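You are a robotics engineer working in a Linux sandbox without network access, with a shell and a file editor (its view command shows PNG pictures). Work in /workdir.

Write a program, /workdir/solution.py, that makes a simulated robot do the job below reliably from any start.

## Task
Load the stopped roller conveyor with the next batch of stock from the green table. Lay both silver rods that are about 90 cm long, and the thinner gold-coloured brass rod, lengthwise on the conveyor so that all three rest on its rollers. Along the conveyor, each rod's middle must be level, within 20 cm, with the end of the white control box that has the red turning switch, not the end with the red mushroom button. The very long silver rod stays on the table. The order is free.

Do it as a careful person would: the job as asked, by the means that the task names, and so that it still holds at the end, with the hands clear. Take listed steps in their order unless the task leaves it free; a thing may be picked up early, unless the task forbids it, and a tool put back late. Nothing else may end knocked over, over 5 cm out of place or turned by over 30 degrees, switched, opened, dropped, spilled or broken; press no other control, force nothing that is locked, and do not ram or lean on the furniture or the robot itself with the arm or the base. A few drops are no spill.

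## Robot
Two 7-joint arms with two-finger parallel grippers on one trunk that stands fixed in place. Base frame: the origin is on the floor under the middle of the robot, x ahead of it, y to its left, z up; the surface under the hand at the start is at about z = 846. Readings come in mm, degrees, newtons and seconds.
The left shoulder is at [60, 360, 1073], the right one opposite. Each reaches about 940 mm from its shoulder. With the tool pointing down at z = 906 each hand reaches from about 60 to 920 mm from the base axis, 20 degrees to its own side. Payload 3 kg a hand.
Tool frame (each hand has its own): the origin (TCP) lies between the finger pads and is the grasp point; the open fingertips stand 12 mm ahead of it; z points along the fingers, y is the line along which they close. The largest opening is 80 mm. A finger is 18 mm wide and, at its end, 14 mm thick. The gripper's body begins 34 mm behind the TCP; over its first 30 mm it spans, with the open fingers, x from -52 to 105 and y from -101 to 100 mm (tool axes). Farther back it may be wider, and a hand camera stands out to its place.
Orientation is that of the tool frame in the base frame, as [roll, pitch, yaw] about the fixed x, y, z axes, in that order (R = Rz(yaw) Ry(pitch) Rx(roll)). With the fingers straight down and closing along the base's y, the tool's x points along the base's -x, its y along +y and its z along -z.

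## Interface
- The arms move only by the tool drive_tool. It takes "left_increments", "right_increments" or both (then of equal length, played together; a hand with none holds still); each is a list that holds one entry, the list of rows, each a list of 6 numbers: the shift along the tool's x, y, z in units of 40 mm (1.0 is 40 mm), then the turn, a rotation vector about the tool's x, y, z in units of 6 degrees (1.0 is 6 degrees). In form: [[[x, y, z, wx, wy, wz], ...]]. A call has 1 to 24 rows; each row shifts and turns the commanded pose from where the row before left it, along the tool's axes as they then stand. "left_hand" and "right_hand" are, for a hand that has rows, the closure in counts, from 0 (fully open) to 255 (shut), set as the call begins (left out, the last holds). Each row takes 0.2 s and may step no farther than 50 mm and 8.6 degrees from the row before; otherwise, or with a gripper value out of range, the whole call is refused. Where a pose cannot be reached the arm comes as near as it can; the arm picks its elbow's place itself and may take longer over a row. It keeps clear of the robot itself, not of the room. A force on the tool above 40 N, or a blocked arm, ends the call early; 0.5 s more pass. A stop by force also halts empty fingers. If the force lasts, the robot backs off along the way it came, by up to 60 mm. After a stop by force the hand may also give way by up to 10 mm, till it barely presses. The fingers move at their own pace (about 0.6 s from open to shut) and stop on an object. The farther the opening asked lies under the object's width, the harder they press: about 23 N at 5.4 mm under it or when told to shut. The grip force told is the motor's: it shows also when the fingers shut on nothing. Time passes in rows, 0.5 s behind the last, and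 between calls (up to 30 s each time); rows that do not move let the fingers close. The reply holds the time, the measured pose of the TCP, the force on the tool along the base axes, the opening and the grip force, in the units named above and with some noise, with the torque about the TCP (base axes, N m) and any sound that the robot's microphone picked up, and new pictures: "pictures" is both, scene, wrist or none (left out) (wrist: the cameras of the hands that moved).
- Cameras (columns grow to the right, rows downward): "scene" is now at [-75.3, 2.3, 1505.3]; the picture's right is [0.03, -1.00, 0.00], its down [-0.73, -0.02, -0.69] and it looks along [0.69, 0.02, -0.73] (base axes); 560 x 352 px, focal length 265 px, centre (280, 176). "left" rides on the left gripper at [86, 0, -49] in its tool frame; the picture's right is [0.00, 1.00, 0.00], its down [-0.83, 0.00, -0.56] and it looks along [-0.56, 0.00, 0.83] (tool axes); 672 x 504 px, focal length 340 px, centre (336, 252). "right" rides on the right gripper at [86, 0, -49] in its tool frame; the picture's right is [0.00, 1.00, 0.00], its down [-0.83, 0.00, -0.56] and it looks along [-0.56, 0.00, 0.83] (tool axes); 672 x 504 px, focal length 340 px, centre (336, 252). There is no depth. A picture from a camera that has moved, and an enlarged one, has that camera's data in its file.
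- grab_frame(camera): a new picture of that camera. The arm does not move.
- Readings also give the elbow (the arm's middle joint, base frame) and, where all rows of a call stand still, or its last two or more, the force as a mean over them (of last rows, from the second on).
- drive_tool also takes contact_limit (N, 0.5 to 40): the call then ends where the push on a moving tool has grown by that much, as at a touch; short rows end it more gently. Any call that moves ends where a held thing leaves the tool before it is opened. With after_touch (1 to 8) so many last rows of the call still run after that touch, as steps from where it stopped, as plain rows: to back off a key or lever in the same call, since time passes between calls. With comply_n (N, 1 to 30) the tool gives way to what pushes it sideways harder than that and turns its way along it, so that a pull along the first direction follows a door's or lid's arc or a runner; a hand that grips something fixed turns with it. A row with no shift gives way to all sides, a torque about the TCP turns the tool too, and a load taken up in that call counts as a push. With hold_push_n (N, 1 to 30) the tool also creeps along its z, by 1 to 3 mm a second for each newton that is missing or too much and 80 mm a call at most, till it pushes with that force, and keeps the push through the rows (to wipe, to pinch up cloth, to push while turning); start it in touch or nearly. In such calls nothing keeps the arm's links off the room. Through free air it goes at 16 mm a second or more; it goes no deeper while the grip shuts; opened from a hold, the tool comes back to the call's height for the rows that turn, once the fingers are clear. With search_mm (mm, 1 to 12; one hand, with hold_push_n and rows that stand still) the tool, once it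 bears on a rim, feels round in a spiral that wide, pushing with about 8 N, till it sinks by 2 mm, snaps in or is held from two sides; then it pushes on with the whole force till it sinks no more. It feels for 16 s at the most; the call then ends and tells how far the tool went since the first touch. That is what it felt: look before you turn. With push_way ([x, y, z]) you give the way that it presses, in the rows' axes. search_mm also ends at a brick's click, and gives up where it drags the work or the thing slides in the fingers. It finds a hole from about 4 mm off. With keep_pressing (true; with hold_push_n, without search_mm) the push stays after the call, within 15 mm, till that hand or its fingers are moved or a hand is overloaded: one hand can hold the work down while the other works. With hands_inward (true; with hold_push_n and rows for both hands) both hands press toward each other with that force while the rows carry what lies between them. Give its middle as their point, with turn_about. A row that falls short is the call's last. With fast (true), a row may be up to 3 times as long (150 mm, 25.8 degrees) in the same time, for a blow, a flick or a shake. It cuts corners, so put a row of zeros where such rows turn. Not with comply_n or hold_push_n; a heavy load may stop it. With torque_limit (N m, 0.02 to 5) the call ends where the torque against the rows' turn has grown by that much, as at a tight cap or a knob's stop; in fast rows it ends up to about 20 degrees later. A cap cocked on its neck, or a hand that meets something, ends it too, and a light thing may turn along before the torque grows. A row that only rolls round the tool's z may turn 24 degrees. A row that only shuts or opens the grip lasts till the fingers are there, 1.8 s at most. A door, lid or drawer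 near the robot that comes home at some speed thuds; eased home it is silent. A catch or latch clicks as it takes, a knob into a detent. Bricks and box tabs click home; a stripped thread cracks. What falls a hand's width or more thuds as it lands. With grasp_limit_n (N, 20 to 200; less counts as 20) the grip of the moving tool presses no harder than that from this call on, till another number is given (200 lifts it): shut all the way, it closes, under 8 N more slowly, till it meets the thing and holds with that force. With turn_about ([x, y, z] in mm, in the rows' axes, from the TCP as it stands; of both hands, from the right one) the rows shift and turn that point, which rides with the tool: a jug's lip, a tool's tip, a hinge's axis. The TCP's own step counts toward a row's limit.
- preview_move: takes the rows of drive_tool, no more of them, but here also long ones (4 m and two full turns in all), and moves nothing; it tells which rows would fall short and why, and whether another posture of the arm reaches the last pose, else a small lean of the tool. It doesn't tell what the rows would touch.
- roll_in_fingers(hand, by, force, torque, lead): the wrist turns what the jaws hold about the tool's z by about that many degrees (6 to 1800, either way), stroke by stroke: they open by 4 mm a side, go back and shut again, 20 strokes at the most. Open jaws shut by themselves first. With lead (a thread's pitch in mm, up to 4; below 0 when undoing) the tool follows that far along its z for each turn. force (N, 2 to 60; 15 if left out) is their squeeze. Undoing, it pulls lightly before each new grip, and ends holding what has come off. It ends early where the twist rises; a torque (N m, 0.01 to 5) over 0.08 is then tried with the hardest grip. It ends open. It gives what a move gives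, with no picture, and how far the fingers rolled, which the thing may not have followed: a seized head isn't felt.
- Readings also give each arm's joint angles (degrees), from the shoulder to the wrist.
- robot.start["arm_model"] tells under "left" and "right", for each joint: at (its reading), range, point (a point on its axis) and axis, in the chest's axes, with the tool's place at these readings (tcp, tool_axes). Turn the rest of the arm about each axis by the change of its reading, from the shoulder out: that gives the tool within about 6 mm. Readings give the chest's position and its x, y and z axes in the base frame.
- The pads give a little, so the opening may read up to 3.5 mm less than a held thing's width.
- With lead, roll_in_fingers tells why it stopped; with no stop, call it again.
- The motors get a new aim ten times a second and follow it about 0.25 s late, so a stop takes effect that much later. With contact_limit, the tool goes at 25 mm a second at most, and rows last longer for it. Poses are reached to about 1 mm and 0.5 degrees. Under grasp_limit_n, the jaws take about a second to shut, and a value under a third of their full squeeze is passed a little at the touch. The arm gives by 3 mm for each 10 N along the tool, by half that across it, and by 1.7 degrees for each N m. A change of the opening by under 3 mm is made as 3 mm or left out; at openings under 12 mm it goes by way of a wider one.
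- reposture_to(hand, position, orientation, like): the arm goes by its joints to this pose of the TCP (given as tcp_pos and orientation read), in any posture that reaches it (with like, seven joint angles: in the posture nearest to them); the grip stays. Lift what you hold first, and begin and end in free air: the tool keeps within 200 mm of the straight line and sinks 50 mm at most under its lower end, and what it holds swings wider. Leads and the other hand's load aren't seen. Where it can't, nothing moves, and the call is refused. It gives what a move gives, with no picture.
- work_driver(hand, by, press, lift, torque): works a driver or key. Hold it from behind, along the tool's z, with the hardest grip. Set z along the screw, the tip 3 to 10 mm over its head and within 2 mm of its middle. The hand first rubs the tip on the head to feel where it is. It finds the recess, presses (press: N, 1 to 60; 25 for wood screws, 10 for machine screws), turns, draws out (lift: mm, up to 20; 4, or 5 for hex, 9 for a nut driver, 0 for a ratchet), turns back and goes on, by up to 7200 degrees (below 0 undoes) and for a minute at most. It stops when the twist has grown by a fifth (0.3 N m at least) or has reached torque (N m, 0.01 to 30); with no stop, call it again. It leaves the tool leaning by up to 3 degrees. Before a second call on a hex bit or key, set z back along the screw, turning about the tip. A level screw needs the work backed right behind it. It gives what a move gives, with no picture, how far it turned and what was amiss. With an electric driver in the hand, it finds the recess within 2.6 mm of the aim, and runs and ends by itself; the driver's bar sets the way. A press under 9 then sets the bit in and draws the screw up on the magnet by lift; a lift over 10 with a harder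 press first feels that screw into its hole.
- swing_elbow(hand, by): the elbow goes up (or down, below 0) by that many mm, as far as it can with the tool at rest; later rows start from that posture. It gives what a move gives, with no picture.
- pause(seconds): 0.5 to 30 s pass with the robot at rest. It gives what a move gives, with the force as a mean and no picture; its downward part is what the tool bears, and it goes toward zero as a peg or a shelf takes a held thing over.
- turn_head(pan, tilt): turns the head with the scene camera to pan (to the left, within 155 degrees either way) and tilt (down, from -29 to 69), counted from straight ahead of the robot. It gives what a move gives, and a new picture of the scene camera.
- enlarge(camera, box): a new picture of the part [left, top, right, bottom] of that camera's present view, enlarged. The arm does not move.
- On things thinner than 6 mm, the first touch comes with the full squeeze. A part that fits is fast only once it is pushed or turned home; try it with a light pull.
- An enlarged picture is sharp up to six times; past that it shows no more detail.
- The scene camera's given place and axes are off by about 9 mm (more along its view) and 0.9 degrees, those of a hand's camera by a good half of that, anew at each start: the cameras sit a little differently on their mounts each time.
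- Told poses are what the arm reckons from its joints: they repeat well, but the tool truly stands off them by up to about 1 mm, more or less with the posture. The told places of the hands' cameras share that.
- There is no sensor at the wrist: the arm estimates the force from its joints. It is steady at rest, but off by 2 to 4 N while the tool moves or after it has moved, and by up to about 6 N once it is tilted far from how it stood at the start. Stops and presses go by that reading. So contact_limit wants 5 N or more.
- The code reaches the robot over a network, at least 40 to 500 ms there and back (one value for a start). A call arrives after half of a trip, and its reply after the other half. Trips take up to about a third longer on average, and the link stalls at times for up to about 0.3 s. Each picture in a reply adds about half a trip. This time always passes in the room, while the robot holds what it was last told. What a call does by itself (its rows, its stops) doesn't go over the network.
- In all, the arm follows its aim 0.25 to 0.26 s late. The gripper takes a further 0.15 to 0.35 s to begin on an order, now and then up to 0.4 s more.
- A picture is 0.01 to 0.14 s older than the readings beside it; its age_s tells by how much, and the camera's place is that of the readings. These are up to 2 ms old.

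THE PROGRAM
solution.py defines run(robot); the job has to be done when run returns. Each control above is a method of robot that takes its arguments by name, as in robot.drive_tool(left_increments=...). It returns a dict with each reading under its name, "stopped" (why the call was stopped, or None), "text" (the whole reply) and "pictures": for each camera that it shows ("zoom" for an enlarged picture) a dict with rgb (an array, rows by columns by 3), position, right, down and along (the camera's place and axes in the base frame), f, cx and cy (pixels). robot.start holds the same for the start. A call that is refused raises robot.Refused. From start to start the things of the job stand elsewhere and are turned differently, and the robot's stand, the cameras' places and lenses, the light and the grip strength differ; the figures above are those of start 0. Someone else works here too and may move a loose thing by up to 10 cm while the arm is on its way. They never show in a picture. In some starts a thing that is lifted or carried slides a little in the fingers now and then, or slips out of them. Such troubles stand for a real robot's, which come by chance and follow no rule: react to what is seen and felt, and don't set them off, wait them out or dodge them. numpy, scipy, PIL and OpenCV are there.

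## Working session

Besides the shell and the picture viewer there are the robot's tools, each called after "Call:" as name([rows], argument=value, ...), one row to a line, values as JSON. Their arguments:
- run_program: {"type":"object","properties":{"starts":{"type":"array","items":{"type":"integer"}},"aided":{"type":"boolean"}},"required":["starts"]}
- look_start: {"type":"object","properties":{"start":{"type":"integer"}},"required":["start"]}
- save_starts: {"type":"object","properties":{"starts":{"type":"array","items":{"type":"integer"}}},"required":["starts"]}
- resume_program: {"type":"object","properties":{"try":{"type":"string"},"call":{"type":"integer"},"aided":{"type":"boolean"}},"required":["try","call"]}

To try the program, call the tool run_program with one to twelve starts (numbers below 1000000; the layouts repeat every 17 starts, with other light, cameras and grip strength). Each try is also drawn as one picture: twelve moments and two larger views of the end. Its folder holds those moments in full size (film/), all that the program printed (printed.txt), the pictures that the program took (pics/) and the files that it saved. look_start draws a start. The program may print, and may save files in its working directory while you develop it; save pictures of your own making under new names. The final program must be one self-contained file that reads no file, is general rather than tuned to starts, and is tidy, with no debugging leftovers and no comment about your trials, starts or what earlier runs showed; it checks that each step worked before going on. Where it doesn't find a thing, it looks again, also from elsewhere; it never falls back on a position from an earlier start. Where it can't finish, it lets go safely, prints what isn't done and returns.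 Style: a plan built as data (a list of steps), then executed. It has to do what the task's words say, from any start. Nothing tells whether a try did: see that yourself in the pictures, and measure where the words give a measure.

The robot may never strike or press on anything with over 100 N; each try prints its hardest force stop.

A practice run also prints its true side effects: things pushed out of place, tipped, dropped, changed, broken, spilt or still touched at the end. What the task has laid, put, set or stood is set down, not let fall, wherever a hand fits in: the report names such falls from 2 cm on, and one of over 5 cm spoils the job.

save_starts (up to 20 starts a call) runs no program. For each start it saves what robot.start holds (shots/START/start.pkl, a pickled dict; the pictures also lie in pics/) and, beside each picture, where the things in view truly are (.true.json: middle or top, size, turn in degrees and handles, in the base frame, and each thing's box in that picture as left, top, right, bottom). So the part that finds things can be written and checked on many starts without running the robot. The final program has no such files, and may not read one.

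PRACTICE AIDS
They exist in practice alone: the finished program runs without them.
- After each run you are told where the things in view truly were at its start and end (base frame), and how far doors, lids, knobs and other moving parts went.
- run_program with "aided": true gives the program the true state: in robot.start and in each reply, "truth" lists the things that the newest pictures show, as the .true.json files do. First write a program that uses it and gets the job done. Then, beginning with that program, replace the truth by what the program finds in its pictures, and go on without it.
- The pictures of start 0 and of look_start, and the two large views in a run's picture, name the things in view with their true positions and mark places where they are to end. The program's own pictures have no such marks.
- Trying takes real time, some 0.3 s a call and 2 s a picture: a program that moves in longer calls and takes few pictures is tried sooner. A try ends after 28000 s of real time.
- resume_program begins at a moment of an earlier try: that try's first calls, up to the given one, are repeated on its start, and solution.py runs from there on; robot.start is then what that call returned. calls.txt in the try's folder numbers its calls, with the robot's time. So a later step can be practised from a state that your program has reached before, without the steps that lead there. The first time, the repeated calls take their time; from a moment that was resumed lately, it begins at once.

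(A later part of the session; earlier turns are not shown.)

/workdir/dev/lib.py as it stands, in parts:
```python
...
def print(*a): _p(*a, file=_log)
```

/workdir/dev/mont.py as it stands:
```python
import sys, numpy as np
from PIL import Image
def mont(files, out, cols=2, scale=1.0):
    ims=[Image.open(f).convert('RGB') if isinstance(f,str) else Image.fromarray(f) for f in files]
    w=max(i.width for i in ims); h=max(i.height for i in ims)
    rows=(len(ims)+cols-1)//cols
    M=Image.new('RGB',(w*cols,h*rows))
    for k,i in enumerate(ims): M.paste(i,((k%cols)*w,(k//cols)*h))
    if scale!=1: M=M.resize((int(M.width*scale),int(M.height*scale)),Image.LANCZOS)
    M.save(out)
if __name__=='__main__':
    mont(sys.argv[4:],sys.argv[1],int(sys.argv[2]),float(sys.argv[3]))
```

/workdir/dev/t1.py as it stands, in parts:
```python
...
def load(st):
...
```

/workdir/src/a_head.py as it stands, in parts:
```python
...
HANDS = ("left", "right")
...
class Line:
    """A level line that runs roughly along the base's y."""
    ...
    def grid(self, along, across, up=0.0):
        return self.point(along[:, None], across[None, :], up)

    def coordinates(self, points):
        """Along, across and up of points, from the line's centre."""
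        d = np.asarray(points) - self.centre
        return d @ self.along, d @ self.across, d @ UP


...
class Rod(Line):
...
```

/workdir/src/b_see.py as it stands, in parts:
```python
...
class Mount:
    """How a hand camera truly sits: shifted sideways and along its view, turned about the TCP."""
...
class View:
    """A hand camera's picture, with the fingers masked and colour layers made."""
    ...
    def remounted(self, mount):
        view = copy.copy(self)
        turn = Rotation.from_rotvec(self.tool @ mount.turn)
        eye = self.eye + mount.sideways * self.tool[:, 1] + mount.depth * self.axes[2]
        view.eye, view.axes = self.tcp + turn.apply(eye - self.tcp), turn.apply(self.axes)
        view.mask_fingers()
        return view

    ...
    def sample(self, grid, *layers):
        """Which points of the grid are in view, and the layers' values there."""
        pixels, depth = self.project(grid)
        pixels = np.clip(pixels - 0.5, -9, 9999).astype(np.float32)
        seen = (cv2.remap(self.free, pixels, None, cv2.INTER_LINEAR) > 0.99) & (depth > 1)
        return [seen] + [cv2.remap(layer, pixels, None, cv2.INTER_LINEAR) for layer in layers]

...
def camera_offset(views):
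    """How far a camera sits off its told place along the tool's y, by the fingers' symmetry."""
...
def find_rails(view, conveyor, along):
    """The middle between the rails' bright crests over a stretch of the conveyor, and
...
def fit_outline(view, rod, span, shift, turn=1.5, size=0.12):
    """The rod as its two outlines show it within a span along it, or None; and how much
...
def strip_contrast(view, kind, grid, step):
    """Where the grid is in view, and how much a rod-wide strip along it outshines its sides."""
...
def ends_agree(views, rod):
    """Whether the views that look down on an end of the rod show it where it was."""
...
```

Call:
run_program(starts=[102,107,110,112,113,115,116,111])

```text
start 102: the program ran to its end; ended at 212 s after 94 calls; force stops 0; side effects: none; picture: runs/012_start102/film.png
truly, at the start (base frame, mm): short silver rod middle [800.0, 204.0, 870.0], turned 0.0 degrees; roller conveyor top [475.0, -150.0, 850.0], turned 0.0 degrees; short silver rod middle [865.0, 140.0, 870.0], turned 0.0 degrees; brass rod middle [641.0, -298.0, 862.0], turned 177.0 degrees; black direction switch middle [670.0, 265.0, 912.0], turned to 0.0 degrees (shut 0.0, open 60.0); red power switch middle [670.0, 195.0, 911.0], turned to 90.0 degrees (shut 0.0, open 90.0); green start button middle [670.0, 330.0, 906.0], slid to -0.0 (shut 0.0, open 5.0); black stop button middle [670.0, 395.0, 906.0], slid to -0.0 (shut 0.0, open 5.0); blue index button middle [670.0, 465.0, 906.0], slid to -0.0 (shut 0.0, open 5.0); conveyor roller middle [475.0, -286.0, 825.0], turned to 0.0 degrees (shut 0.0, open 360.0); conveyor roller middle [475.0, 307.0, 825.0], turned to 0.0 degrees (shut 0.0, open 360.0); red emergency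 stop middle [670.0, 535.0, 927.0], slid to 0.0 (shut 0.0, open 8.0); conveyor roller middle [475.0, 109.0, 825.0], turned to 0.0 degrees (shut 0.0, open 360.0); conveyor roller middle [475.0, -484.0, 825.0], turned to 0.0 degrees (shut 0.0, open 360.0); conveyor roller middle [475.0, -88.0, 825.0], turned to 0.0 degrees (shut 0.0, open 360.0); conveyor roller middle [475.0, 505.0, 825.0], turned to 0.0 degrees (shut 0.0, open 360.0)
truly, at the end (base frame, mm): short silver rod middle [528.0, 146.0, 870.0], turned 0.0 degrees; roller conveyor top [475.0, -150.0, 850.0], turned 0.0 degrees; short silver rod middle [465.0, 144.0, 870.0], turned 0.0 degrees; brass rod middle [415.0, 145.0, 862.0], turned 180.0 degrees; red emergency stop middle [670.0, 535.0, 927.0], slid to 0.0 (shut 0.0, open 8.0); blue index button middle [670.0, 465.0, 906.0], slid to -0.0 (shut 0.0, open 5.0); conveyor roller middle [475.0, -484.0, 825.0], turned to 0.0 degrees (shut 0.0, open 360.0); black stop button middle [670.0, 395.0, 906.0], slid to -0.0 (shut 0.0, open 5.0); conveyor roller middle [475.0, 505.0, 825.0], turned to 0.0 degrees (shut 0.0, open 360.0); green start button middle [670.0, 330.0, 906.0], slid to -0.0 (shut 0.0, open 5.0); conveyor roller middle [475.0, 307.0, 825.0], turned to 0.1 degrees (shut 0.0, open 360.0); black direction switch middle [670.0, 265.0, 912.0], turned to 0.0 degrees (shut 0.0, open 60.0); conveyor roller middle [475.0, -286.0, 825.0], turned to 0.0 degrees (shut 0.0, open 360.0); conveyor roller middle [475.0, -682.0, 825.0], turned to 0.0 degrees (shut 0.0, open 360.0); conveyor roller middle [475.0, 702.0, 825.0], turned to 0.0 degrees (shut 0.0, open 360.0)
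truly, parts that move: black direction switch turns from 0 (shut) to 60 (open) degrees: 0 at the start, 0 to 0 on the way, 0 at the end; red power switch turns from 0 (shut) to 90 (open) degrees: 90 at the start, 90 to 90 on the way, 90 at the end; green start button slides from 0 (shut) to 5 (open) mm: -0 at the start, -0 to -0 on the way, -0 at the end; black stop button slides from 0 (shut) to 5 (open) mm: -0 at the start, -0 to -0 on the way, -0 at the end; blue index button slides from 0 (shut) to 5 (open) mm: -0 at the start, -0 to -0 on the way, -0 at the end; conveyor roller turns from 0 (shut) to 360 (open) degrees: 0 at the start, 0 to 0 on the way, 0 at the end; conveyor roller turns from 0 (shut) to 360 (open) degrees: 0 at the start, 0 to 0.1 on the way, 0.1 at the end; red emergency stop slides from 0 (shut) to 8 (open) mm: 0 at the start, 0 to 0 on the way, 0 at the end
All three rods lie on the conveyor.

start 107: the program ran to its end; ended at 215 s after 95 calls; force stops 0; side effects: none; picture: runs/012_start107/film.png
truly, at the start (base frame, mm): short silver rod middle [725.0, 160.0, 870.0], turned 177.0 degrees; roller conveyor top [425.0, -200.0, 850.0], turned 0.0 degrees; short silver rod middle [815.0, 90.0, 870.0], turned 0.0 degrees; brass rod middle [619.0, -367.0, 862.0], turned -179.0 degrees; red power switch middle [620.0, 145.0, 911.0], turned to 90.0 degrees (shut 0.0, open 90.0); black direction switch middle [620.0, 215.0, 912.0], turned to 0.0 degrees (shut 0.0, open 60.0); green start button middle [620.0, 280.0, 906.0], slid to -0.0 (shut 0.0, open 5.0); black stop button middle [620.0, 345.0, 906.0], slid to -0.0 (shut 0.0, open 5.0); conveyor roller middle [425.0, 59.0, 825.0], turned to 0.0 degrees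 (shut 0.0, open 360.0); conveyor roller middle [425.0, 257.0, 825.0], turned to 0.0 degrees (shut 0.0, open 360.0); conveyor roller middle [425.0, -336.0, 825.0], turned to 0.0 degrees (shut 0.0, open 360.0); blue index button middle [620.0, 415.0, 906.0], slid to -0.0 (shut 0.0, open 5.0); conveyor roller middle [425.0, -534.0, 825.0], turned to 0.0 degrees (shut 0.0, open 360.0); red emergency stop middle [620.0, 485.0, 927.0], slid to 0.0 (shut 0.0, open 8.0); conveyor roller middle [425.0, -138.0, 825.0], turned to 0.0 degrees (shut 0.0, open 360.0); conveyor roller middle [425.0, 455.0, 825.0], turned to 0.0 degrees (shut 0.0, open 360.0)
truly, at the end (base frame, mm): short silver rod middle [477.0, 91.0, 870.0], turned -180.0 degrees; roller conveyor top [425.0, -200.0, 850.0], turned 0.0 degrees; short silver rod middle [417.0, 95.0, 870.0], turned 0.0 degrees; brass rod middle [366.0, 94.0, 862.0], turned 180.0 degrees; red emergency stop middle [620.0, 485.0, 927.0], slid to 0.0 (shut 0.0, open 8.0); blue index button middle [620.0, 415.0, 906.0], slid to -0.0 (shut 0.0, open 5.0); black stop button middle [620.0, 345.0, 906.0], slid to -0.0 (shut 0.0, open 5.0); conveyor roller middle [425.0, 455.0, 825.0], turned to -0.0 degrees (shut 0.0, open 360.0); conveyor roller middle [425.0, -534.0, 825.0], turned to 0.0 degrees (shut 0.0, open 360.0); green start button middle [620.0, 280.0, 906.0], slid to -0.0 (shut 0.0, open 5.0); conveyor roller middle [425.0, -336.0, 825.0], turned to 0.0 degrees (shut 0.0, open 360.0); rubber stamp middle [600.0, 680.0, 889.0], turned 90.0 degrees; conveyor roller middle [425.0, 652.0, 825.0], turned to 0.0 degrees (shut 0.0, open 360.0); black direction switch middle [620.0, 215.0, 912.0], turned to 0.0 degrees (shut 0.0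, open 60.0); conveyor roller middle [425.0, 257.0, 825.0], turned to 0.0 degrees (shut 0.0, open 360.0)
truly, parts that move: red power switch turns from 0 (shut) to 90 (open) degrees: 90 at the start, 90 to 90 on the way, 90 at the end; black direction switch turns from 0 (shut) to 60 (open) degrees: 0 at the start, 0 to 0 on the way, 0 at the end; green start button slides from 0 (shut) to 5 (open) mm: -0 at the start, -0 to -0 on the way, -0 at the end; black stop button slides from 0 (shut) to 5 (open) mm: -0 at the start, -0 to -0 on the way, -0 at the end; conveyor roller turns from 0 (shut) to 360 (open) degrees: 0 at the start, 0 to 0.1 on the way, 0.1 at the end; conveyor roller turns from 0 (shut) to 360 (open) degrees: 0 at the start, 0 to 0 on the way, 0 at the end; conveyor roller turns from 0 (shut) to 360 (open) degrees: 0 at the start, 0 to 0 on the way, 0 at the end; blue index button slides from 0 (shut) to 5 (open) mm: -0 at the start, -0 to -0 on the way, -0 at the end
All three rods lie on the conveyor.

start 110: the program ran to its end; ended at 214 s after 95 calls; force stops 0; side effects: none; picture: runs/012_start110/film.png
truly, at the start (base frame, mm): short silver rod middle [730.0, 40.0, 870.0], turned 0.0 degrees; roller conveyor top [425.0, -250.0, 850.0], turned 0.0 degrees; short silver rod middle [796.0, -40.0, 870.0], turned -179.0 degrees; brass rod middle [647.0, -560.0, 862.0], turned -3.0 degrees; red power switch middle [620.0, 95.0, 911.0], turned to 90.0 degrees (shut 0.0, open 90.0); black direction switch middle [620.0, 165.0, 912.0], turned to 0.0 degrees (shut 0.0, open 60.0); conveyor roller middle [425.0, -386.0, 825.0], turned to 0.0 degrees (shut 0.0, open 360.0); conveyor roller middle [425.0, 9.0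, 825.0], turned to 0.0 degrees (shut 0.0, open 360.0); green start button middle [620.0, 230.0, 906.0], slid to -0.0 (shut 0.0, open 5.0); conveyor roller middle [425.0, -188.0, 825.0], turned to 0.0 degrees (shut 0.0, open 360.0); conveyor roller middle [425.0, -584.0, 825.0], turned to 0.0 degrees (shut 0.0, open 360.0); conveyor roller middle [425.0, 207.0, 825.0], turned to 0.0 degrees (shut 0.0, open 360.0); black stop button middle [620.0, 295.0, 906.0], slid to -0.0 (shut 0.0, open 5.0); blue index button middle [620.0, 365.0, 906.0], slid to -0.0 (shut 0.0, open 5.0)
truly, at the end (base frame, mm): short silver rod middle [477.0, 37.0, 870.0], turned 0.0 degrees; roller conveyor top [425.0, -250.0, 850.0], turned 0.0 degrees; short silver rod middle [417.0, -55.0, 870.0], turned -180.0 degrees; brass rod middle [366.0, 29.0, 862.0], turned 0.0 degrees; red emergency stop middle [620.0, 435.0, 927.0], slid to 0.0 (shut 0.0, open 8.0); blue index button middle [620.0, 365.0, 906.0], slid to -0.0 (shut 0.0, open 5.0); conveyor roller middle [425.0, 405.0, 825.0], turned to -0.0 degrees (shut 0.0, open 360.0); black stop button middle [620.0, 295.0, 906.0], slid to -0.0 (shut 0.0, open 5.0); conveyor roller middle [425.0, -386.0, 825.0], turned to 0.1 degrees (shut 0.0, open 360.0); conveyor roller middle [425.0, -584.0, 825.0], turned to 0.0 degrees (shut 0.0, open 360.0); conveyor roller middle [425.0, 602.0, 825.0], turned to 0.0 degrees (shut 0.0, open 360.0); green start button middle [620.0, 230.0, 906.0], slid to -0.0 (shut 0.0, open 5.0)
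truly, parts that move: red power switch turns from 0 (shut) to 90 (open) degrees: 90 at the start, 90 to 90 on the way, 90 at the end; black direction switch turns from 0 (shut) to 60 (open) degrees: 0 at the start, 0 to 0 on the way, 0 at the end; conveyor roller turns from 0 (shut) to 360 (open) degrees: 0 at the start, 0 to 0.1 on the way, 0.1 at the end; conveyor roller turns from 0 (shut) to 360 (open) degrees: 0 at the start, 0 to 0.3 on the way, 0.3 at the end; green start button slides from 0 (shut) to 5 (open) mm: -0 at the start, -0 to -0 on the way, -0 at the end; conveyor roller turns from 0 (shut) to 360 (open) degrees: 0 at the start, 0 to 0.1 on the way, 0 at the end; conveyor roller turns from 0 (shut) to 360 (open) degrees: 0 at the start, 0 to 0 on the way, 0 at the end; conveyor roller turns from 0 (shut) to 360 (open) degrees: 0 at the start, 0 to 0 on the way, 0 at the end
All three rods lie on the conveyor.

start 112: the program ran to its end; ended at 386 s after 160 calls; force stops 0; side effects: none; picture: runs/012_start112/film.png
truly, at the start (base frame, mm): short silver rod middle [730.0, 140.0, 870.0], turned 0.0 degrees; roller conveyor top [425.0, -150.0, 850.0], turned 0.0 degrees; short silver rod middle [815.0, 140.0, 870.0], turned 0.0 degrees; brass rod middle [570.0, -426.0, 862.0], turned 3.0 degrees; red power switch middle [620.0, 195.0, 911.0], turned to 90.0 degrees (shut 0.0, open 90.0); black direction switch middle [620.0, 265.0, 912.0], turned to 0.0 degrees (shut 0.0, open 60.0); conveyor roller middle [425.0, -286.0, 825.0], turned to 0.0 degrees (shut 0.0, open 360.0); green start button middle [620.0, 330.0, 906.0], slid to -0.0 (shut 0.0, open 5.0); conveyor roller middle [425.0, -88.0, 825.0], turned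 to 0.0 degrees (shut 0.0, open 360.0); black stop button middle [620.0, 395.0, 906.0], slid to -0.0 (shut 0.0, open 5.0); conveyor roller middle [425.0, 109.0, 825.0], turned to 0.0 degrees (shut 0.0, open 360.0); conveyor roller middle [425.0, 307.0, 825.0], turned to 0.0 degrees (shut 0.0, open 360.0); conveyor roller middle [425.0, -484.0, 825.0], turned to 0.0 degrees (shut 0.0, open 360.0); blue index button middle [620.0, 465.0, 906.0], slid to -0.0 (shut 0.0, open 5.0); red emergency stop middle [620.0, 535.0, 927.0], slid to 0.0 (shut 0.0, open 8.0); conveyor roller middle [425.0, 505.0, 825.0], turned to 0.0 degrees (shut 0.0, open 360.0)
truly, at the end (base frame, mm): short silver rod middle [730.0, 140.0, 870.0], turned 0.0 degrees; roller conveyor top [425.0, -150.0, 850.0], turned 0.0 degrees; short silver rod middle [815.0, 140.0, 870.0], turned 0.0 degrees; brass rod middle [570.0, -426.0, 862.0], turned 3.0 degrees; red emergency stop middle [620.0, 535.0, 927.0], slid to 0.0 (shut 0.0, open 8.0); blue index button middle [620.0, 465.0, 906.0], slid to -0.0 (shut 0.0, open 5.0); black stop button middle [620.0, 395.0, 906.0], slid to -0.0 (shut 0.0, open 5.0); green start button middle [620.0, 330.0, 906.0], slid to -0.0 (shut 0.0, open 5.0); conveyor roller middle [425.0, -484.0, 825.0], turned to 0.0 degrees (shut 0.0, open 360.0); conveyor roller middle [425.0, 505.0, 825.0], turned to 0.0 degrees (shut 0.0, open 360.0); black direction switch middle [620.0, 265.0, 912.0], turned to 0.0 degrees (shut 0.0, open 60.0); conveyor roller middle [425.0, 307.0, 825.0], turned to 0.0 degrees (shut 0.0, open 360.0); conveyor roller middle [425.0, -286.0, 825.0], turned to 0.0 degrees (shut 0.0, open 360.0); conveyor roller middle [425.0, -682.0, 825.0], turned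 to 0.0 degrees (shut 0.0, open 360.0); rubber stamp middle [600.0, 730.0, 889.0], turned 90.0 degrees; conveyor roller middle [425.0, 702.0, 825.0], turned to 0.0 degrees (shut 0.0, open 360.0)
truly, parts that move: red power switch turns from 0 (shut) to 90 (open) degrees: 90 at the start, 90 to 90 on the way, 90 at the end; black direction switch turns from 0 (shut) to 60 (open) degrees: 0 at the start, 0 to 0 on the way, 0 at the end; conveyor roller turns from 0 (shut) to 360 (open) degrees: 0 at the start, 0 to 0 on the way, 0 at the end; green start button slides from 0 (shut) to 5 (open) mm: -0 at the start, -0 to -0 on the way, -0 at the end; conveyor roller turns from 0 (shut) to 360 (open) degrees: 0 at the start, 0 to 0 on the way, 0 at the end; black stop button slides from 0 (shut) to 5 (open) mm: -0 at the start, -0 to -0 on the way, -0 at the end; conveyor roller turns from 0 (shut) to 360 (open) degrees: 0 at the start, 0 to 0 on the way, 0 at the end; conveyor roller turns from 0 (shut) to 360 (open) degrees: 0 at the start, 0 to 0 on the way, 0 at the end
Starting the brass rod afresh: the rod is no longer where it was.
Starting the brass rod afresh: the rod is no longer where it was.
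Starting the brass rod afresh: the rod is no longer where it was.
Starting the brass rod afresh: the rod is no longer where it was.
Starting the brass rod afresh: the rod is no longer where it was.
Starting the brass rod afresh: the rod is no longer where it was.
Starting the brass rod afresh: the rod is no longer where it was.
Starting the brass rod afresh: the rod is no longer where it was.
Starting the brass rod afresh: the rod is no longer where it was.
Starting the brass rod afresh: the rod is no longer where it was.
Not done: rods not seen on the conveyor: brass, silver, silver.

start 113: the program ran to its end; ended at 242 s after 95 calls; force stops 0; side effects: none; picture: runs/012_start113/film.png
truly, at the start (base frame, mm): short silver rod middle [680.0, 90.0, 870.0], turned 0.0 degrees; roller conveyor top [375.0, -200.0, 850.0], turned 0.0 degrees; short silver rod middle [765.0, 90.0, 870.0], turned 0.0 degrees; brass rod middle [532.0, -385.0, 862.0], turned -4.0 degrees; red power switch middle [570.0, 145.0, 911.0], turned to 90.0 degrees (shut 0.0, open 90.0); black direction switch middle [570.0, 215.0, 912.0], turned to 0.0 degrees (shut 0.0, open 60.0); green start button middle [570.0, 280.0, 906.0], slid to -0.0 (shut 0.0, open 5.0); conveyor roller middle [375.0, -336.0, 825.0], turned to 0.0 degrees (shut 0.0, open 360.0); black stop button middle [570.0, 345.0, 906.0], slid to -0.0 (shut 0.0, open 5.0); conveyor roller middle [375.0, -534.0, 825.0], turned to 0.0 degrees (shut 0.0, open 360.0); conveyor roller middle [375.0, 59.0, 825.0], turned to 0.0 degrees (shut 0.0, open 360.0); conveyor roller middle [375.0, -138.0, 825.0], turned to 0.0 degrees (shut 0.0, open 360.0); blue index button middle [570.0, 415.0, 906.0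], slid to -0.0 (shut 0.0, open 5.0); conveyor roller middle [375.0, 257.0, 825.0], turned to 0.0 degrees (shut 0.0, open 360.0); red emergency stop middle [570.0, 485.0, 927.0], slid to 0.0 (shut 0.0, open 8.0)
truly, at the end (base frame, mm): short silver rod middle [431.0, 94.0, 870.0], turned 0.0 degrees; roller conveyor top [375.0, -200.0, 850.0], turned 0.0 degrees; short silver rod middle [368.0, 153.0, 870.0], turned 0.0 degrees; brass rod middle [317.0, 93.0, 862.0], turned 0.0 degrees; red emergency stop middle [570.0, 485.0, 927.0], slid to 0.0 (shut 0.0, open 8.0); blue index button middle [570.0, 415.0, 906.0], slid to -0.0 (shut 0.0, open 5.0); black stop button middle [570.0, 345.0, 906.0], slid to -0.0 (shut 0.0, open 5.0); green start button middle [570.0, 280.0, 906.0], slid to -0.0 (shut 0.0, open 5.0); conveyor roller middle [375.0, 455.0, 825.0], turned to 0.1 degrees (shut 0.0, open 360.0); conveyor roller middle [375.0, -534.0, 825.0], turned to 0.0 degrees (shut 0.0, open 360.0); rubber stamp middle [550.0, 680.0, 889.0], turned 90.0 degrees; conveyor roller middle [375.0, -336.0, 825.0], turned to -0.1 degrees (shut 0.0, open 360.0); black direction switch middle [570.0, 215.0, 912.0], turned to 0.0 degrees (shut 0.0, open 60.0); conveyor roller middle [375.0, 652.0, 825.0], turned to 0.0 degrees (shut 0.0, open 360.0); conveyor roller middle [375.0, 257.0, 825.0], turned to 0.1 degrees (shut 0.0, open 360.0)
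truly, parts that move: red power switch turns from 0 (shut) to 90 (open) degrees: 90 at the start, 90 to 90 on the way, 90 at the end; black direction switch turns from 0 (shut) to 60 (open) degrees: 0 at the start, 0 to 0 on the way, 0 at the end; green start button slides from 0 (shut) to 5 (open) mm: -0 at the start, -0 to -0 on the way, -0 at the end; conveyor roller turns from 0 (shut) to 360 (open) degrees: 0 at the start, -0.1 to 0 on the way, -0.1 at the end; black stop button slides from 0 (shut) to 5 (open) mm: -0 at the start, -0 to -0 on the way, -0 at the end; conveyor roller turns from 0 (shut) to 360 (open) degrees: 0 at the start, 0 to 0 on the way, 0 at the end; conveyor roller turns from 0 (shut) to 360 (open) degrees: 0 at the start, 0 to 0.7 on the way, 0.7 at the end; conveyor roller turns from 0 (shut) to 360 (open) degrees: 0 at the start, 0 to 0.2 on the way, 0.2 at the end
All three rods lie on the conveyor.

start 115: the program ran to its end; ended at 226 s after 97 calls; force stops 0; side effects: none; picture: runs/012_start115/film.png
truly, at the start (base frame, mm): short silver rod middle [780.0, 140.0, 870.0], turned 0.0 degrees; roller conveyor top [475.0, -150.0, 850.0], turned 0.0 degrees; short silver rod middle [879.0, 86.0, 870.0], turned -1.0 degrees; brass rod middle [671.0, -365.0, 862.0], turned 0.0 degrees; red power switch middle [670.0, 195.0, 911.0], turned to 90.0 degrees (shut 0.0, open 90.0); black direction switch middle [670.0, 265.0, 912.0], turned to 0.0 degrees (shut 0.0, open 60.0); green start button middle [670.0, 330.0, 906.0], slid to -0.0 (shut 0.0, open 5.0); conveyor roller middle [475.0, -286.0, 825.0], turned to 0.0 degrees (shut 0.0, open 360.0); conveyor roller middle [475.0, 109.0, 825.0],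 turned to 0.0 degrees (shut 0.0, open 360.0); black stop button middle [670.0, 395.0, 906.0], slid to -0.0 (shut 0.0, open 5.0); conveyor roller middle [475.0, 307.0, 825.0], turned to 0.0 degrees (shut 0.0, open 360.0); conveyor roller middle [475.0, -88.0, 825.0], turned to 0.0 degrees (shut 0.0, open 360.0); blue index button middle [670.0, 465.0, 906.0], slid to -0.0 (shut 0.0, open 5.0); conveyor roller middle [475.0, -484.0, 825.0], turned to 0.0 degrees (shut 0.0, open 360.0); red emergency stop middle [670.0, 535.0, 927.0], slid to 0.0 (shut 0.0, open 8.0); conveyor roller middle [475.0, 505.0, 825.0], turned to 0.0 degrees (shut 0.0, open 360.0)
truly, at the end (base frame, mm): short silver rod middle [528.0, 150.0, 870.0], turned 0.0 degrees; roller conveyor top [475.0, -150.0, 850.0], turned 0.0 degrees; short silver rod middle [465.0, 127.0, 870.0], turned 0.0 degrees; brass rod middle [415.0, 154.0, 862.0], turned 0.0 degrees; red emergency stop middle [670.0, 535.0, 927.0], slid to 0.0 (shut 0.0, open 8.0); blue index button middle [670.0, 465.0, 906.0], slid to -0.0 (shut 0.0, open 5.0); black stop button middle [670.0, 395.0, 906.0], slid to -0.0 (shut 0.0, open 5.0); conveyor roller middle [475.0, 505.0, 825.0], turned to 0.0 degrees (shut 0.0, open 360.0); conveyor roller middle [475.0, -484.0, 825.0], turned to 0.0 degrees (shut 0.0, open 360.0); green start button middle [670.0, 330.0, 906.0], slid to -0.0 (shut 0.0, open 5.0); conveyor roller middle [475.0, 307.0, 825.0], turned to 0.1 degrees (shut 0.0, open 360.0); black direction switch middle [670.0, 265.0, 912.0], turned to 0.0 degrees (shut 0.0, open 60.0); conveyor roller middle [475.0, -286.0, 825.0], turned to 0.0 degrees (shut 0.0, open 360.0); conveyor roller middle [475.0, -682.0, 825.0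], turned to 0.0 degrees (shut 0.0, open 360.0); conveyor roller middle [475.0, 702.0, 825.0], turned to 0.0 degrees (shut 0.0, open 360.0)
truly, parts that move: red power switch turns from 0 (shut) to 90 (open) degrees: 90 at the start, 90 to 90 on the way, 90 at the end; black direction switch turns from 0 (shut) to 60 (open) degrees: 0 at the start, 0 to 0 on the way, 0 at the end; green start button slides from 0 (shut) to 5 (open) mm: -0 at the start, -0 to -0 on the way, -0 at the end; conveyor roller turns from 0 (shut) to 360 (open) degrees: 0 at the start, 0 to 0 on the way, 0 at the end; conveyor roller turns from 0 (shut) to 360 (open) degrees: 0 at the start, 0 to 0.2 on the way, 0.2 at the end; black stop button slides from 0 (shut) to 5 (open) mm: -0 at the start, -0 to -0 on the way, -0 at the end; conveyor roller turns from 0 (shut) to 360 (open) degrees: 0 at the start, 0 to 0.1 on the way, 0.1 at the end; conveyor roller turns from 0 (shut) to 360 (open) degrees: 0 at the start, 0 to 0.1 on the way, 0.1 at the end
All three rods lie on the conveyor.

start 116: the program ran to its end; ended at 354 s after 160 calls; force stops 0; side effects: none; picture: runs/012_start116/film.png
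truly, at the start (base frame, mm): short silver rod middle [680.0, 90.0, 870.0], turned 0.0 degrees; roller conveyor top [375.0, -200.0, 850.0], turned 0.0 degrees; short silver rod middle [765.0, 90.0, 870.0], turned 0.0 degrees; brass rod middle [585.0, -343.0, 862.0], turned -176.0 degrees; red power switch middle [570.0, 145.0, 911.0], turned to 90.0 degrees (shut 0.0, open 90.0); black direction switch middle [570.0, 215.0, 912.0], turned to 0.0 degrees (shut 0.0, open 60.0); green start button middle [570.0, 280.0, 906.0], slid to -0.0 (shut 0.0, open 5.0); black stop button middle [570.0, 345.0, 906.0], slid to -0.0 (shut 0.0, open 5.0); conveyor roller middle [375.0, -336.0, 825.0], turned to 0.0 degrees (shut 0.0, open 360.0); blue index button middle [570.0, 415.0, 906.0], slid to -0.0 (shut 0.0, open 5.0); conveyor roller middle [375.0, -138.0, 825.0], turned to 0.0 degrees (shut 0.0, open 360.0); conveyor roller middle [375.0, 59.0, 825.0], turned to 0.0 degrees (shut 0.0, open 360.0); conveyor roller middle [375.0, -534.0, 825.0], turned to 0.0 degrees (shut 0.0, open 360.0); red emergency stop middle [570.0, 485.0, 927.0], slid to 0.0 (shut 0.0, open 8.0); conveyor roller middle [375.0, 257.0, 825.0], turned to 0.0 degrees (shut 0.0, open 360.0)
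truly, at the end (base frame, mm): short silver rod middle [680.0, 90.0, 870.0], turned 0.0 degrees; roller conveyor top [375.0, -200.0, 850.0], turned 0.0 degrees; short silver rod middle [765.0, 90.0, 870.0], turned 0.0 degrees; brass rod middle [585.0, -343.0, 862.0], turned -176.0 degrees; red emergency stop middle [570.0, 485.0, 927.0], slid to 0.0 (shut 0.0, open 8.0); blue index button middle [570.0, 415.0, 906.0], slid to -0.0 (shut 0.0, open 5.0); black stop button middle [570.0, 345.0, 906.0], slid to -0.0 (shut 0.0, open 5.0); green start button middle [570.0, 280.0, 906.0], slid to -0.0 (shut 0.0, open 5.0); conveyor roller middle [375.0, 455.0, 825.0], turned to 0.0 degrees (shut 0.0, open 360.0); conveyor roller middle [375.0, -534.0, 825.0], turned to 0.0 degrees (shut 0.0, open 360.0); black direction switch middle [570.0, 215.0, 912.0], turned to 0.0 degrees (shut 0.0, open 60.0); conveyor roller middle [375.0, -336.0, 825.0], turned to 0.0 degrees (shut 0.0, open 360.0); conveyor roller middle [375.0, 652.0, 825.0], turned to 0.0 degrees (shut 0.0, open 360.0); conveyor roller middle [375.0, 257.0, 825.0], turned to 0.0 degrees (shut 0.0, open 360.0)
truly, parts that move: red power switch turns from 0 (shut) to 90 (open) degrees: 90 at the start, 90 to 90 on the way, 90 at the end; black direction switch turns from 0 (shut) to 60 (open) degrees: 0 at the start, 0 to 0 on the way, 0 at the end; green start button slides from 0 (shut) to 5 (open) mm: -0 at the start, -0 to -0 on the way, -0 at the end; black stop button slides from 0 (shut) to 5 (open) mm: -0 at the start, -0 to -0 on the way, -0 at the end; conveyor roller turns from 0 (shut) to 360 (open) degrees: 0 at the start, 0 to 0 on the way, 0 at the end; blue index button slides from 0 (shut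) to 5 (open) mm: -0 at the start, -0 to -0 on the way, -0 at the end; conveyor roller turns from 0 (shut) to 360 (open) degrees: 0 at the start, 0 to 0 on the way, 0 at the end; conveyor roller turns from 0 (shut) to 360 (open) degrees: 0 at the start, 0 to 0 on the way, 0 at the end
Starting the brass rod afresh: the rod is no longer where it was.
Starting the brass rod afresh: the rod is no longer where it was.
Starting the brass rod afresh: the rod is no longer where it was.
Starting the brass rod afresh: the rod is no longer where it was.
Starting the brass rod afresh: the rod is no longer where it was.
Starting the brass rod afresh: the rod is no longer where it was.
Starting the brass rod afresh: the rod is no longer where it was.
Starting the brass rod afresh: the rod is no longer where it was.
Starting the brass rod afresh: the rod is no longer where it was.
Starting the brass rod afresh: the rod is no longer where it was.
Not done: rods not seen on the conveyor: brass, silver, silver.

start 111: the program ran to its end; ended at 244 s after 95 calls; force stops 0; side effects: none; picture: runs/012_start111/film.png
truly, at the start (base frame, mm): short silver rod middle [750.0, 158.0, 870.0], turned 179.0 degrees; roller conveyor top [425.0, -150.0, 850.0], turned 0.0 degrees; short silver rod middle [815.0, 140.0, 870.0], turned 0.0 degrees; brass rod middle [653.0, -389.0, 862.0], turned 178.0 degrees; red power switch middle [620.0, 195.0, 911.0], turned to 90.0 degrees (shut 0.0, open 90.0); black direction switch middle [620.0, 265.0, 912.0], turned to 0.0 degrees (shut 0.0, open 60.0); green start button middle [620.0, 330.0, 906.0], slid to -0.0 (shut 0.0, open 5.0); conveyor roller middle [425.0, 109.0, 825.0], turned to 0.0 degrees (shut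 0.0, open 360.0); conveyor roller middle [425.0, -286.0, 825.0], turned to 0.0 degrees (shut 0.0, open 360.0); conveyor roller middle [425.0, 307.0, 825.0], turned to 0.0 degrees (shut 0.0, open 360.0); black stop button middle [620.0, 395.0, 906.0], slid to -0.0 (shut 0.0, open 5.0); conveyor roller middle [425.0, -484.0, 825.0], turned to 0.0 degrees (shut 0.0, open 360.0); conveyor roller middle [425.0, -88.0, 825.0], turned to 0.0 degrees (shut 0.0, open 360.0); blue index button middle [620.0, 465.0, 906.0], slid to -0.0 (shut 0.0, open 5.0)
truly, at the end (base frame, mm): short silver rod middle [479.0, 142.0, 870.0], turned -180.0 degrees; roller conveyor top [425.0, -150.0, 850.0], turned 0.0 degrees; short silver rod middle [417.0, 81.0, 870.0], turned 0.0 degrees; brass rod middle [363.0, 145.0, 862.0], turned 180.0 degrees; red emergency stop middle [620.0, 535.0, 927.0], slid to 0.0 (shut 0.0, open 8.0); blue index button middle [620.0, 465.0, 906.0], slid to -0.0 (shut 0.0, open 5.0); black stop button middle [620.0, 395.0, 906.0], slid to -0.0 (shut 0.0, open 5.0); green start button middle [620.0, 330.0, 906.0], slid to -0.0 (shut 0.0, open 5.0); conveyor roller middle [425.0, 505.0, 825.0], turned to 0.0 degrees (shut 0.0, open 360.0); conveyor roller middle [425.0, -484.0, 825.0], turned to 0.0 degrees (shut 0.0, open 360.0); black direction switch middle [620.0, 265.0, 912.0], turned to 0.0 degrees (shut 0.0, open 60.0); conveyor roller middle [425.0, 307.0, 825.0], turned to 0.0 degrees (shut 0.0, open 360.0); conveyor roller middle [425.0, -286.0, 825.0], turned to 0.0 degrees (shut 0.0, open 360.0); conveyor roller middle [425.0, -682.0, 825.0], turned to 0.0 degrees (shut 0.0, open 360.0); rubber stamp middle [600.0, 730.0, 889.0], turned 90.0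 degrees; conveyor roller middle [425.0, 702.0, 825.0], turned to 0.0 degrees (shut 0.0, open 360.0)
truly, parts that move: red power switch turns from 0 (shut) to 90 (open) degrees: 90 at the start, 90 to 90 on the way, 90 at the end; black direction switch turns from 0 (shut) to 60 (open) degrees: 0 at the start, 0 to 0 on the way, 0 at the end; green start button slides from 0 (shut) to 5 (open) mm: -0 at the start, -0 to -0 on the way, -0 at the end; conveyor roller turns from 0 (shut) to 360 (open) degrees: 0 at the start, 0 to 0.1 on the way, 0.1 at the end; conveyor roller turns from 0 (shut) to 360 (open) degrees: 0 at the start, 0 to 0 on the way, 0 at the end; conveyor roller turns from 0 (shut) to 360 (open) degrees: 0 at the start, 0 to 0 on the way, 0 at the end; black stop button slides from 0 (shut) to 5 (open) mm: -0 at the start, -0 to -0 on the way, -0 at the end; conveyor roller turns from 0 (shut) to 360 (open) degrees: 0 at the start, 0 to 0 on the way, 0 at the end
All three rods lie on the conveyor.
```

```bash
cd /workdir && cat > dev/rv.py <<'E'
"""replay helper: views of a run"""
import pickle,glob,sys,os
sys.path.insert(0,'dev')
from mont import mont
from PIL import Image
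exec(''.join(open(f'src/{n}.py').read() for n in ('a_head','b_see','c_plan','d_act')))
np.set_printoptions(precision=2,suppress=True,linewidth=200)
def note(*a): print(*a)
def views(run, pick=lambda i,step: True, final_mount=True):
    M=pickle.load(open(f'{run}/meta.pkl','rb'))
    files={h:sorted(glob.glob(f'{run}/pics/*_{h}.png'))[1:] for h in HANDS}; n={h:0 for h in HANDS}; out=[]
    mounts={m[0]:Mount(*m[5]) for m in M}
    for i,(h,p,tcp,tool,w,mount,step) in enumerate(M):
        f=files[h][n[h]]; n[h]+=1
        if not pick(i,step): continue
        v=View(dict(p,rgb=np.array(Image.open(f).convert('RGB'))),tcp,tool,w).remounted(mounts[h] if final_mount else Mount())
        v.hand,v.step,v.i,v.file=h,step,i,f; out.append(v)
    return out
E
grep -h -E "SURVEY|TRANSFER|^aim" runs/012_start11[26]/log.txt | cut -c1-170 | sed -n '1,3p;22,24p'; python3 - <<'E'
exec(open('dev/rv.py').read())
o=[]
for st,r in ((112,Rod(np.array([570,-426,862.5]),3,'brass',800)),(116,Rod(np.array([585,-343,862.5]),4,'brass',800))):
    V=views(f'runs/012_start{st}',lambda i,s:s=='aim')[:2]
    for v in V:
        o.append(v.rgb)
        print(st,v.hand,v.tcp,ends_agree([v],r))
        if v.hand=='right': print(fit_outline(v,r,(-55,110),8))
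        else:
            along = np.arange(-75.0, 76, 5)
            seen,c=strip_contrast(v,'brass',r.grid(400+along,np.arange(-50.0, 51, 2)),2); print(c[:,25],seen[:,25]*1)
mont(o,'pics/a.png',2,.7)
E
```

```text
SURVEY 18 goal 147 brass [ 568.9 -424.8] 3.12 801; long [ 888.9 -109.2] -0.08 1800; silver [815.4 145.7] -0.06 900; silver [730.4 148. ] -0.07 895;
TRANSFER brass [ 568.9 -424.8  862.5] 3.12 (Grip(hand='right', along=(0.0), depth=-2.5),) lean 0 -> [365.5 146.9 862.5] lift 917.5 [((-1.2), (3.6))]
SURVEY 28 goal 147 brass [ 568.5 -422.3] 3.10 806; long [ 888.7 -109.2] -0.10 1800; silver [815.4 145.7] -0.06 900; silver [730.5 145.5] -0.12 900;
SURVEY 18 goal 95 brass [ 585.  -337.3] 3.96 797; long [ 839.3 -109.7] -0.01 1800; silver [765.   97.8] 0.01 895; silver [680.2  95.2] 0.00 890;
TRANSFER brass [ 585.  -337.3  862.5] 3.96 (Grip(hand='right', along=(0.0), depth=-1),) lean 0 -> [314.6  95.  862.5] lift 917.5 [((7.6), (2.9))]
SURVEY 28 goal 95 brass [ 585.1 -337.3] 3.99 797; long [ 839.4 -107.2] 0.01 1795; silver [765.   97.8] 0.00 895; silver [680.3  95.2] -0.01 890;
112 left [ 542.2   55.2 1103.4] True
[0.85 0.85 0.85 0.85 0.85 0.84 0.84 0.82 0.79 0.78 0.77 0.77 0.77 0.79 0.79 0.74 0.54 0.15 0.   0.   0.   0.   0.   0.   0.   0.   0.   0.   0.   0.   0.  ] [1 1 1 1 1 1 1 1 1 1 1 1 1 1 1 1 1 1 1 1 1 1 1 1 1 1 1 1 1 1 1]
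112 right [ 569.2 -424.6  915.3] True
(Rod(centre=array([ 570.38, -425.98,  862.5 ]), yaw=np.float64(4.5), kind='brass', length=800), np.float64(-5.254255241626183))
116 left [ 551.7  140.1 1103. ] False
[0.87 0.85 0.86 0.84 0.83 0.84 0.84 0.85 0.87 0.88 0.88 0.87 0.89 0.89 0.71 0.48 0.54 0.   0.   0.   0.   0.   0.05 0.04 0.01 0.45 0.99 0.79 0.56 0.46 0.4 ] [1 1 1 1 1 1 1 1 1 1 1 1 1 1 1 1 1 1 1 1 1 1 1 1 1 1 1 1 1 1 1]
116 right [ 584.7 -337.1  914.5] True
(Rod(centre=array([ 585.13, -342.99,  862.5 ]), yaw=np.float64(4.000000000000001), kind='brass', length=800), np.float64(-2.855407353988994))
```

View /workdir/pics/a.png

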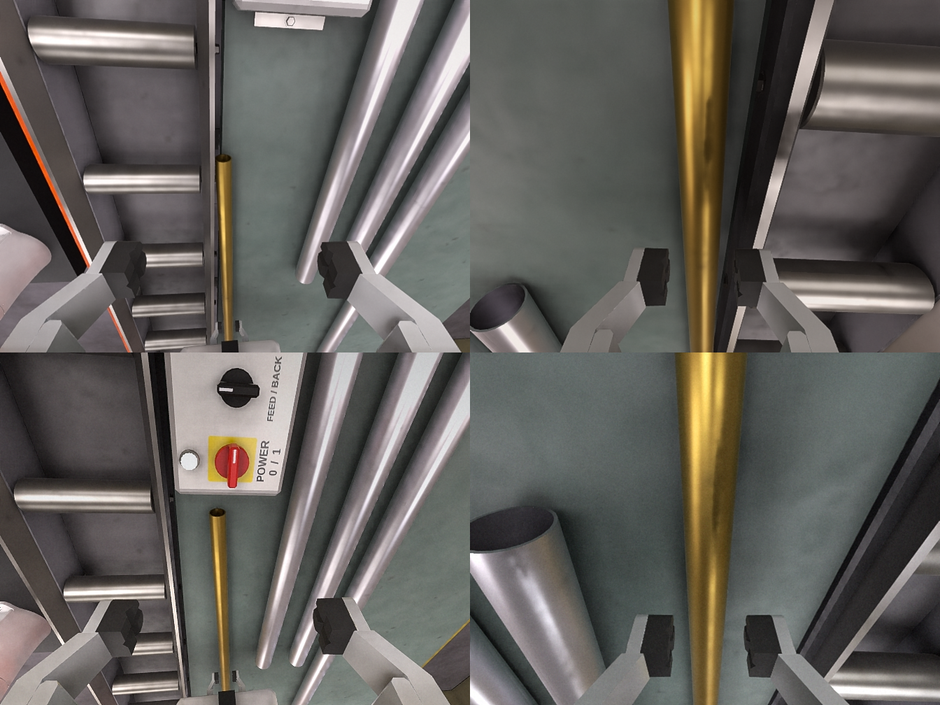

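```bash
cd /workdir && python3 - <<'E'
exec(open('dev/rv.py').read())
r=Rod(np.array([570,-426,862.5]),3,'brass',800)
v=views('runs/012_start112',lambda i,s:s=='aim')[1]
g=r.grid(np.arange(-80,110,.4),np.arange(-30,30,.2))
seen,rgb,y,l,rd=v.sample(g,v.rgb,v.yellow,v.light,v.red)
G=lambda a:np.dstack([np.clip(a,0,255).astype('u1')]*3)
mont([np.where(seen[...,None],rgb,rgb//2+np.uint8([0,0,100])),G(y*150+40),G((l-3)*100),G(rd*300+100)],'pics/a.png',4,1)
E
```

```text
(no output)
```

View /workdir/pics/a.png

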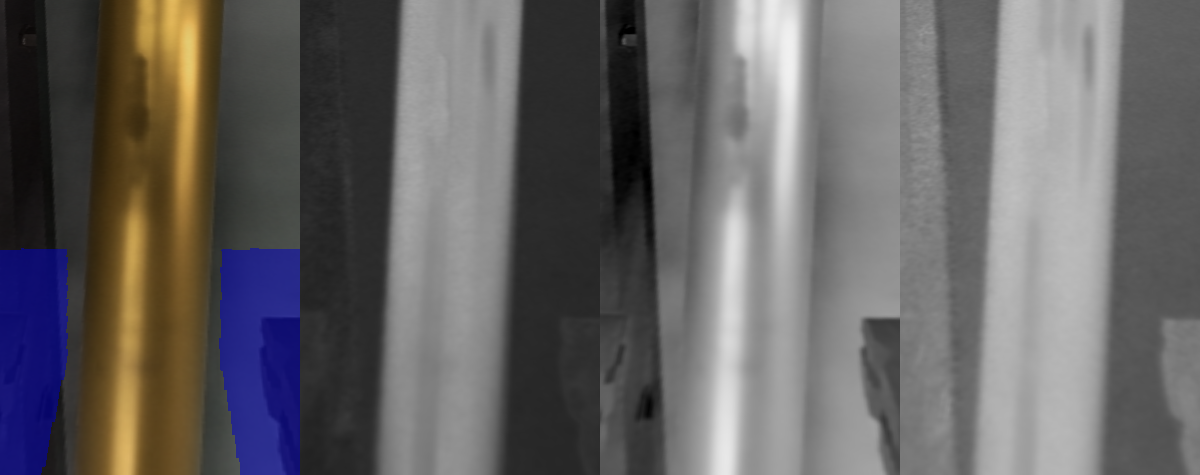

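```bash
cd /workdir && for f in runs/012*/log.txt; do grep CONV $f | sed -E 's/([0-9]\.[0-9]{4})[0-9]+/\1/g; s/Mount|sideways=|depth=|turn=|Line|centre=array//g'; done; python3 - <<'E'
exec(open('dev/rv.py').read())
r=Rod(np.array([570,-426,862.5]),3,'brass',800)
V=views('runs/012_start112',lambda i,s:s=='aim')
for v in V[:6]:
    if v.hand=='right': print(Rotation.from_matrix(v.tool).as_euler('xyz',degrees=True),v.tcp,v.eye,v.axes, fit_outline(v,r,(-55,110),8,3))
E
grep -E "^aim" runs/012*/log.txt | awk '{printf "%s,%s  ",$3,$4}'; echo; grep -E "^held" runs/012*/log.txt | cut -d: -f2 | tr '\n' ' '
```

```text
CONV (([475.6,   0. , 850. ]), yaw=(0.0326)) {'left': ((0.3000), (0.5139), ((-0.0009), 0.0, (0.0024))), 'right': ((-1.1), (3.4328), ((0.0038), 0.0, (0.0073)))}
CONV (([425.1,   0. , 850. ]), yaw=(0.0344)) {'left': ((-6.4), (6.5373), ((-0.0003), 0.0, (0.0136))), 'right': ((4.0), (-0.3937), ((-0.0030), 0.0, (-0.0001)))}
CONV (([424.4,   0. , 850. ]), yaw=(-0.0450)) {'left': ((-5.3000), (8.6129), ((-0.0049), 0.0, (0.0085))), 'right': ((-1.7000), (3.7850), ((-0.0001), 0.0, (-0.0076)))}
CONV (([424.8,   0. , 850. ]), yaw=(0.0439)) {'left': ((3.6), (1.5350), ((-0.0047), 0.0, (0.0044))), 'right': ((-3.2), (-10.1165), ((-0.0018), 0.0, (-0.0090)))}
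CONV (([425.7,   0. , 850. ]), yaw=(0.0942)) {'left': ((1.5), (-12.0112), ((0.0040), 0.0, (0.0047))), 'right': ((0.8), (-8.3106), ((0.0063), 0.0, (-0.0340)))}
CONV (([375.4,   0. , 850. ]), yaw=(-0.1230)) {'left': ((-0.5), (14.0516), ((-0.0027), 0.0, (-0.0007))), 'right': ((-3.0), (5.2325), ((-0.0015), 0.0, (0.0059)))}
CONV (([474.6,   0. , 850. ]), yaw=(0.0109)) {'left': ((-3.2), (-11.7928), ((-0.0009), 0.0, (-0.0017))), 'right': ((-1.3), (-4.2913), ((0.0015), 0.0, (-0.0054)))}
CONV (([374.6,   0. , 850. ]), yaw=(0.0405)) {'left': ((2.5), (-10.5968), ((-0.0068), 0.0, (0.0038))), 'right': ((-1.0), (0.3937), ((-0.0008), 0.0, (-0.0103)))}
[180.   -0.3 -87.1] [ 569.2 -424.6  915.3] [ 574.97 -514.84  972.19] [[-1.   -0.09 -0.01]
 [-0.07  0.83  0.56]
 [-0.04  0.56 -0.83]] (Rod(centre=array([ 570.38, -425.98,  862.5 ]), yaw=np.float64(4.500000000000001), kind='brass', length=800), np.float64(-5.254255241626183))
[179.8  -0.3 -87. ] [ 568.4 -422.7  915.5] [ 574.59 -512.84  972.59] [[-1.   -0.09 -0.  ]
 [-0.07  0.83  0.56]
 [-0.05  0.56 -0.83]] (Rod(centre=array([ 570.43, -425.98,  862.5 ]), yaw=np.float64(4.350000000000001), kind='brass', length=800), np.float64(-4.091313338752883))
[179.9  -0.1 -87.1] [ 568.4 -422.8  914.7] [ 574.48 -513.36  971.38] [[-1.   -0.09 -0.01]
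 [-0.07  0.82  0.56]
 [-0.04  0.56 -0.83]] (Rod(centre=array([ 570.38, -425.98,  862.5 ]), yaw=np.float64(4.500000000000001), kind='brass', length=800), np.float64(-5.223626284808589))
-0.1,-2.8  -1.1,0.2  -0.4,-0.4  -1.2,-0.1  -0.9,0.8  0.0,-3.9  -0.4,0.4  0.1,0.8  -1.0,0.6  -0.7,-0.3  1.3,-2.8  0.1,0.7  0.9,-0.5  0.5,-0.1  0.7,-0.4  0.7,-1.9  0.5,-1.0  0.3,0.5  0.4,-0.5  0.1,0.6  -0.4,-0.8  -0.7,0.1  -0.6,1.1  -0.9,0.6  -0.9,1.1  0.0,-1.8  -0.4,-0.1  0.3,-0.2  -0.7,0.2  -0.1,0.6  
held right [-1.8 -2.2] held right [-1.1 -1.1] held right [-2.7 -2.3] held right [1.3 0.3] held right [1.1 1.1] held right [-1.2 -1.2] 
```

```bash
cd /workdir && cat > dev/t7.py <<'E'
exec(open('dev/rv.py').read())
import sys
for run,cx in ((sys.argv[1],float(sys.argv[2])),):
    V=views(run,lambda i,s:s=='find_station',False)
    rough=Line(np.array([cx,0,850.]),0)
    o=[]
    for h in HANDS:
        W=[v for v in V if v.hand==h]; sw=camera_offset(W)
        for v in W[1:3]:
            v=v.remounted(Mount(sw)); level,_,height=rough.coordinates(v.eye); ahead=np.sign(v.axes[2]@rough.along); o.append(v.rgb)
            for start in (0.1,0.4,0.7):
                f=find_rails(v,rough,level+ahead*height*np.linspace(start,start+.25,30))
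                print(h,round(height),start,f and (f[0]-[cx,0,0],round(f[1],1)))
    mont(o,'pics/a.png',2,.7)
E
python3 dev/t7.py runs/012_start112 425
```

```text
left 210 0.1 (array([  0.43, 329.36, 876.  ]), np.float64(-11.6))
left 210 0.4 (array([  0.82, 266.39, 876.  ]), np.float64(-11.9))
left 210 0.7 (array([  1.09, 208.85, 876.  ]), np.float64(-11.9))
left 379 0.1 (array([  1.45, 290.17, 876.  ]), np.float64(-11.9))
left 379 0.4 (array([  2.09, 176.41, 876.  ]), np.float64(-12.4))
left 379 0.7 (array([  2.98,  62.65, 876.  ]), np.float64(-13.0))
right 210 0.1 (array([  -0.48, -330.37,  876.  ]), np.float64(-9.0))
right 210 0.4 (array([  -0.08, -267.4 ,  876.  ]), np.float64(-8.1))
right 210 0.7 (array([   8.59, -210.76,  876.  ]), np.float64(9.8))
right 380 0.1 (array([  -0.71, -290.47,  876.  ]), np.float64(-9.8))
right 380 0.4 (array([   8.76, -176.56,  876.  ]), np.float64(26.0))
right 380 0.7 (array([  6.96, -62.65, 876.  ]), np.float64(17.8))
```

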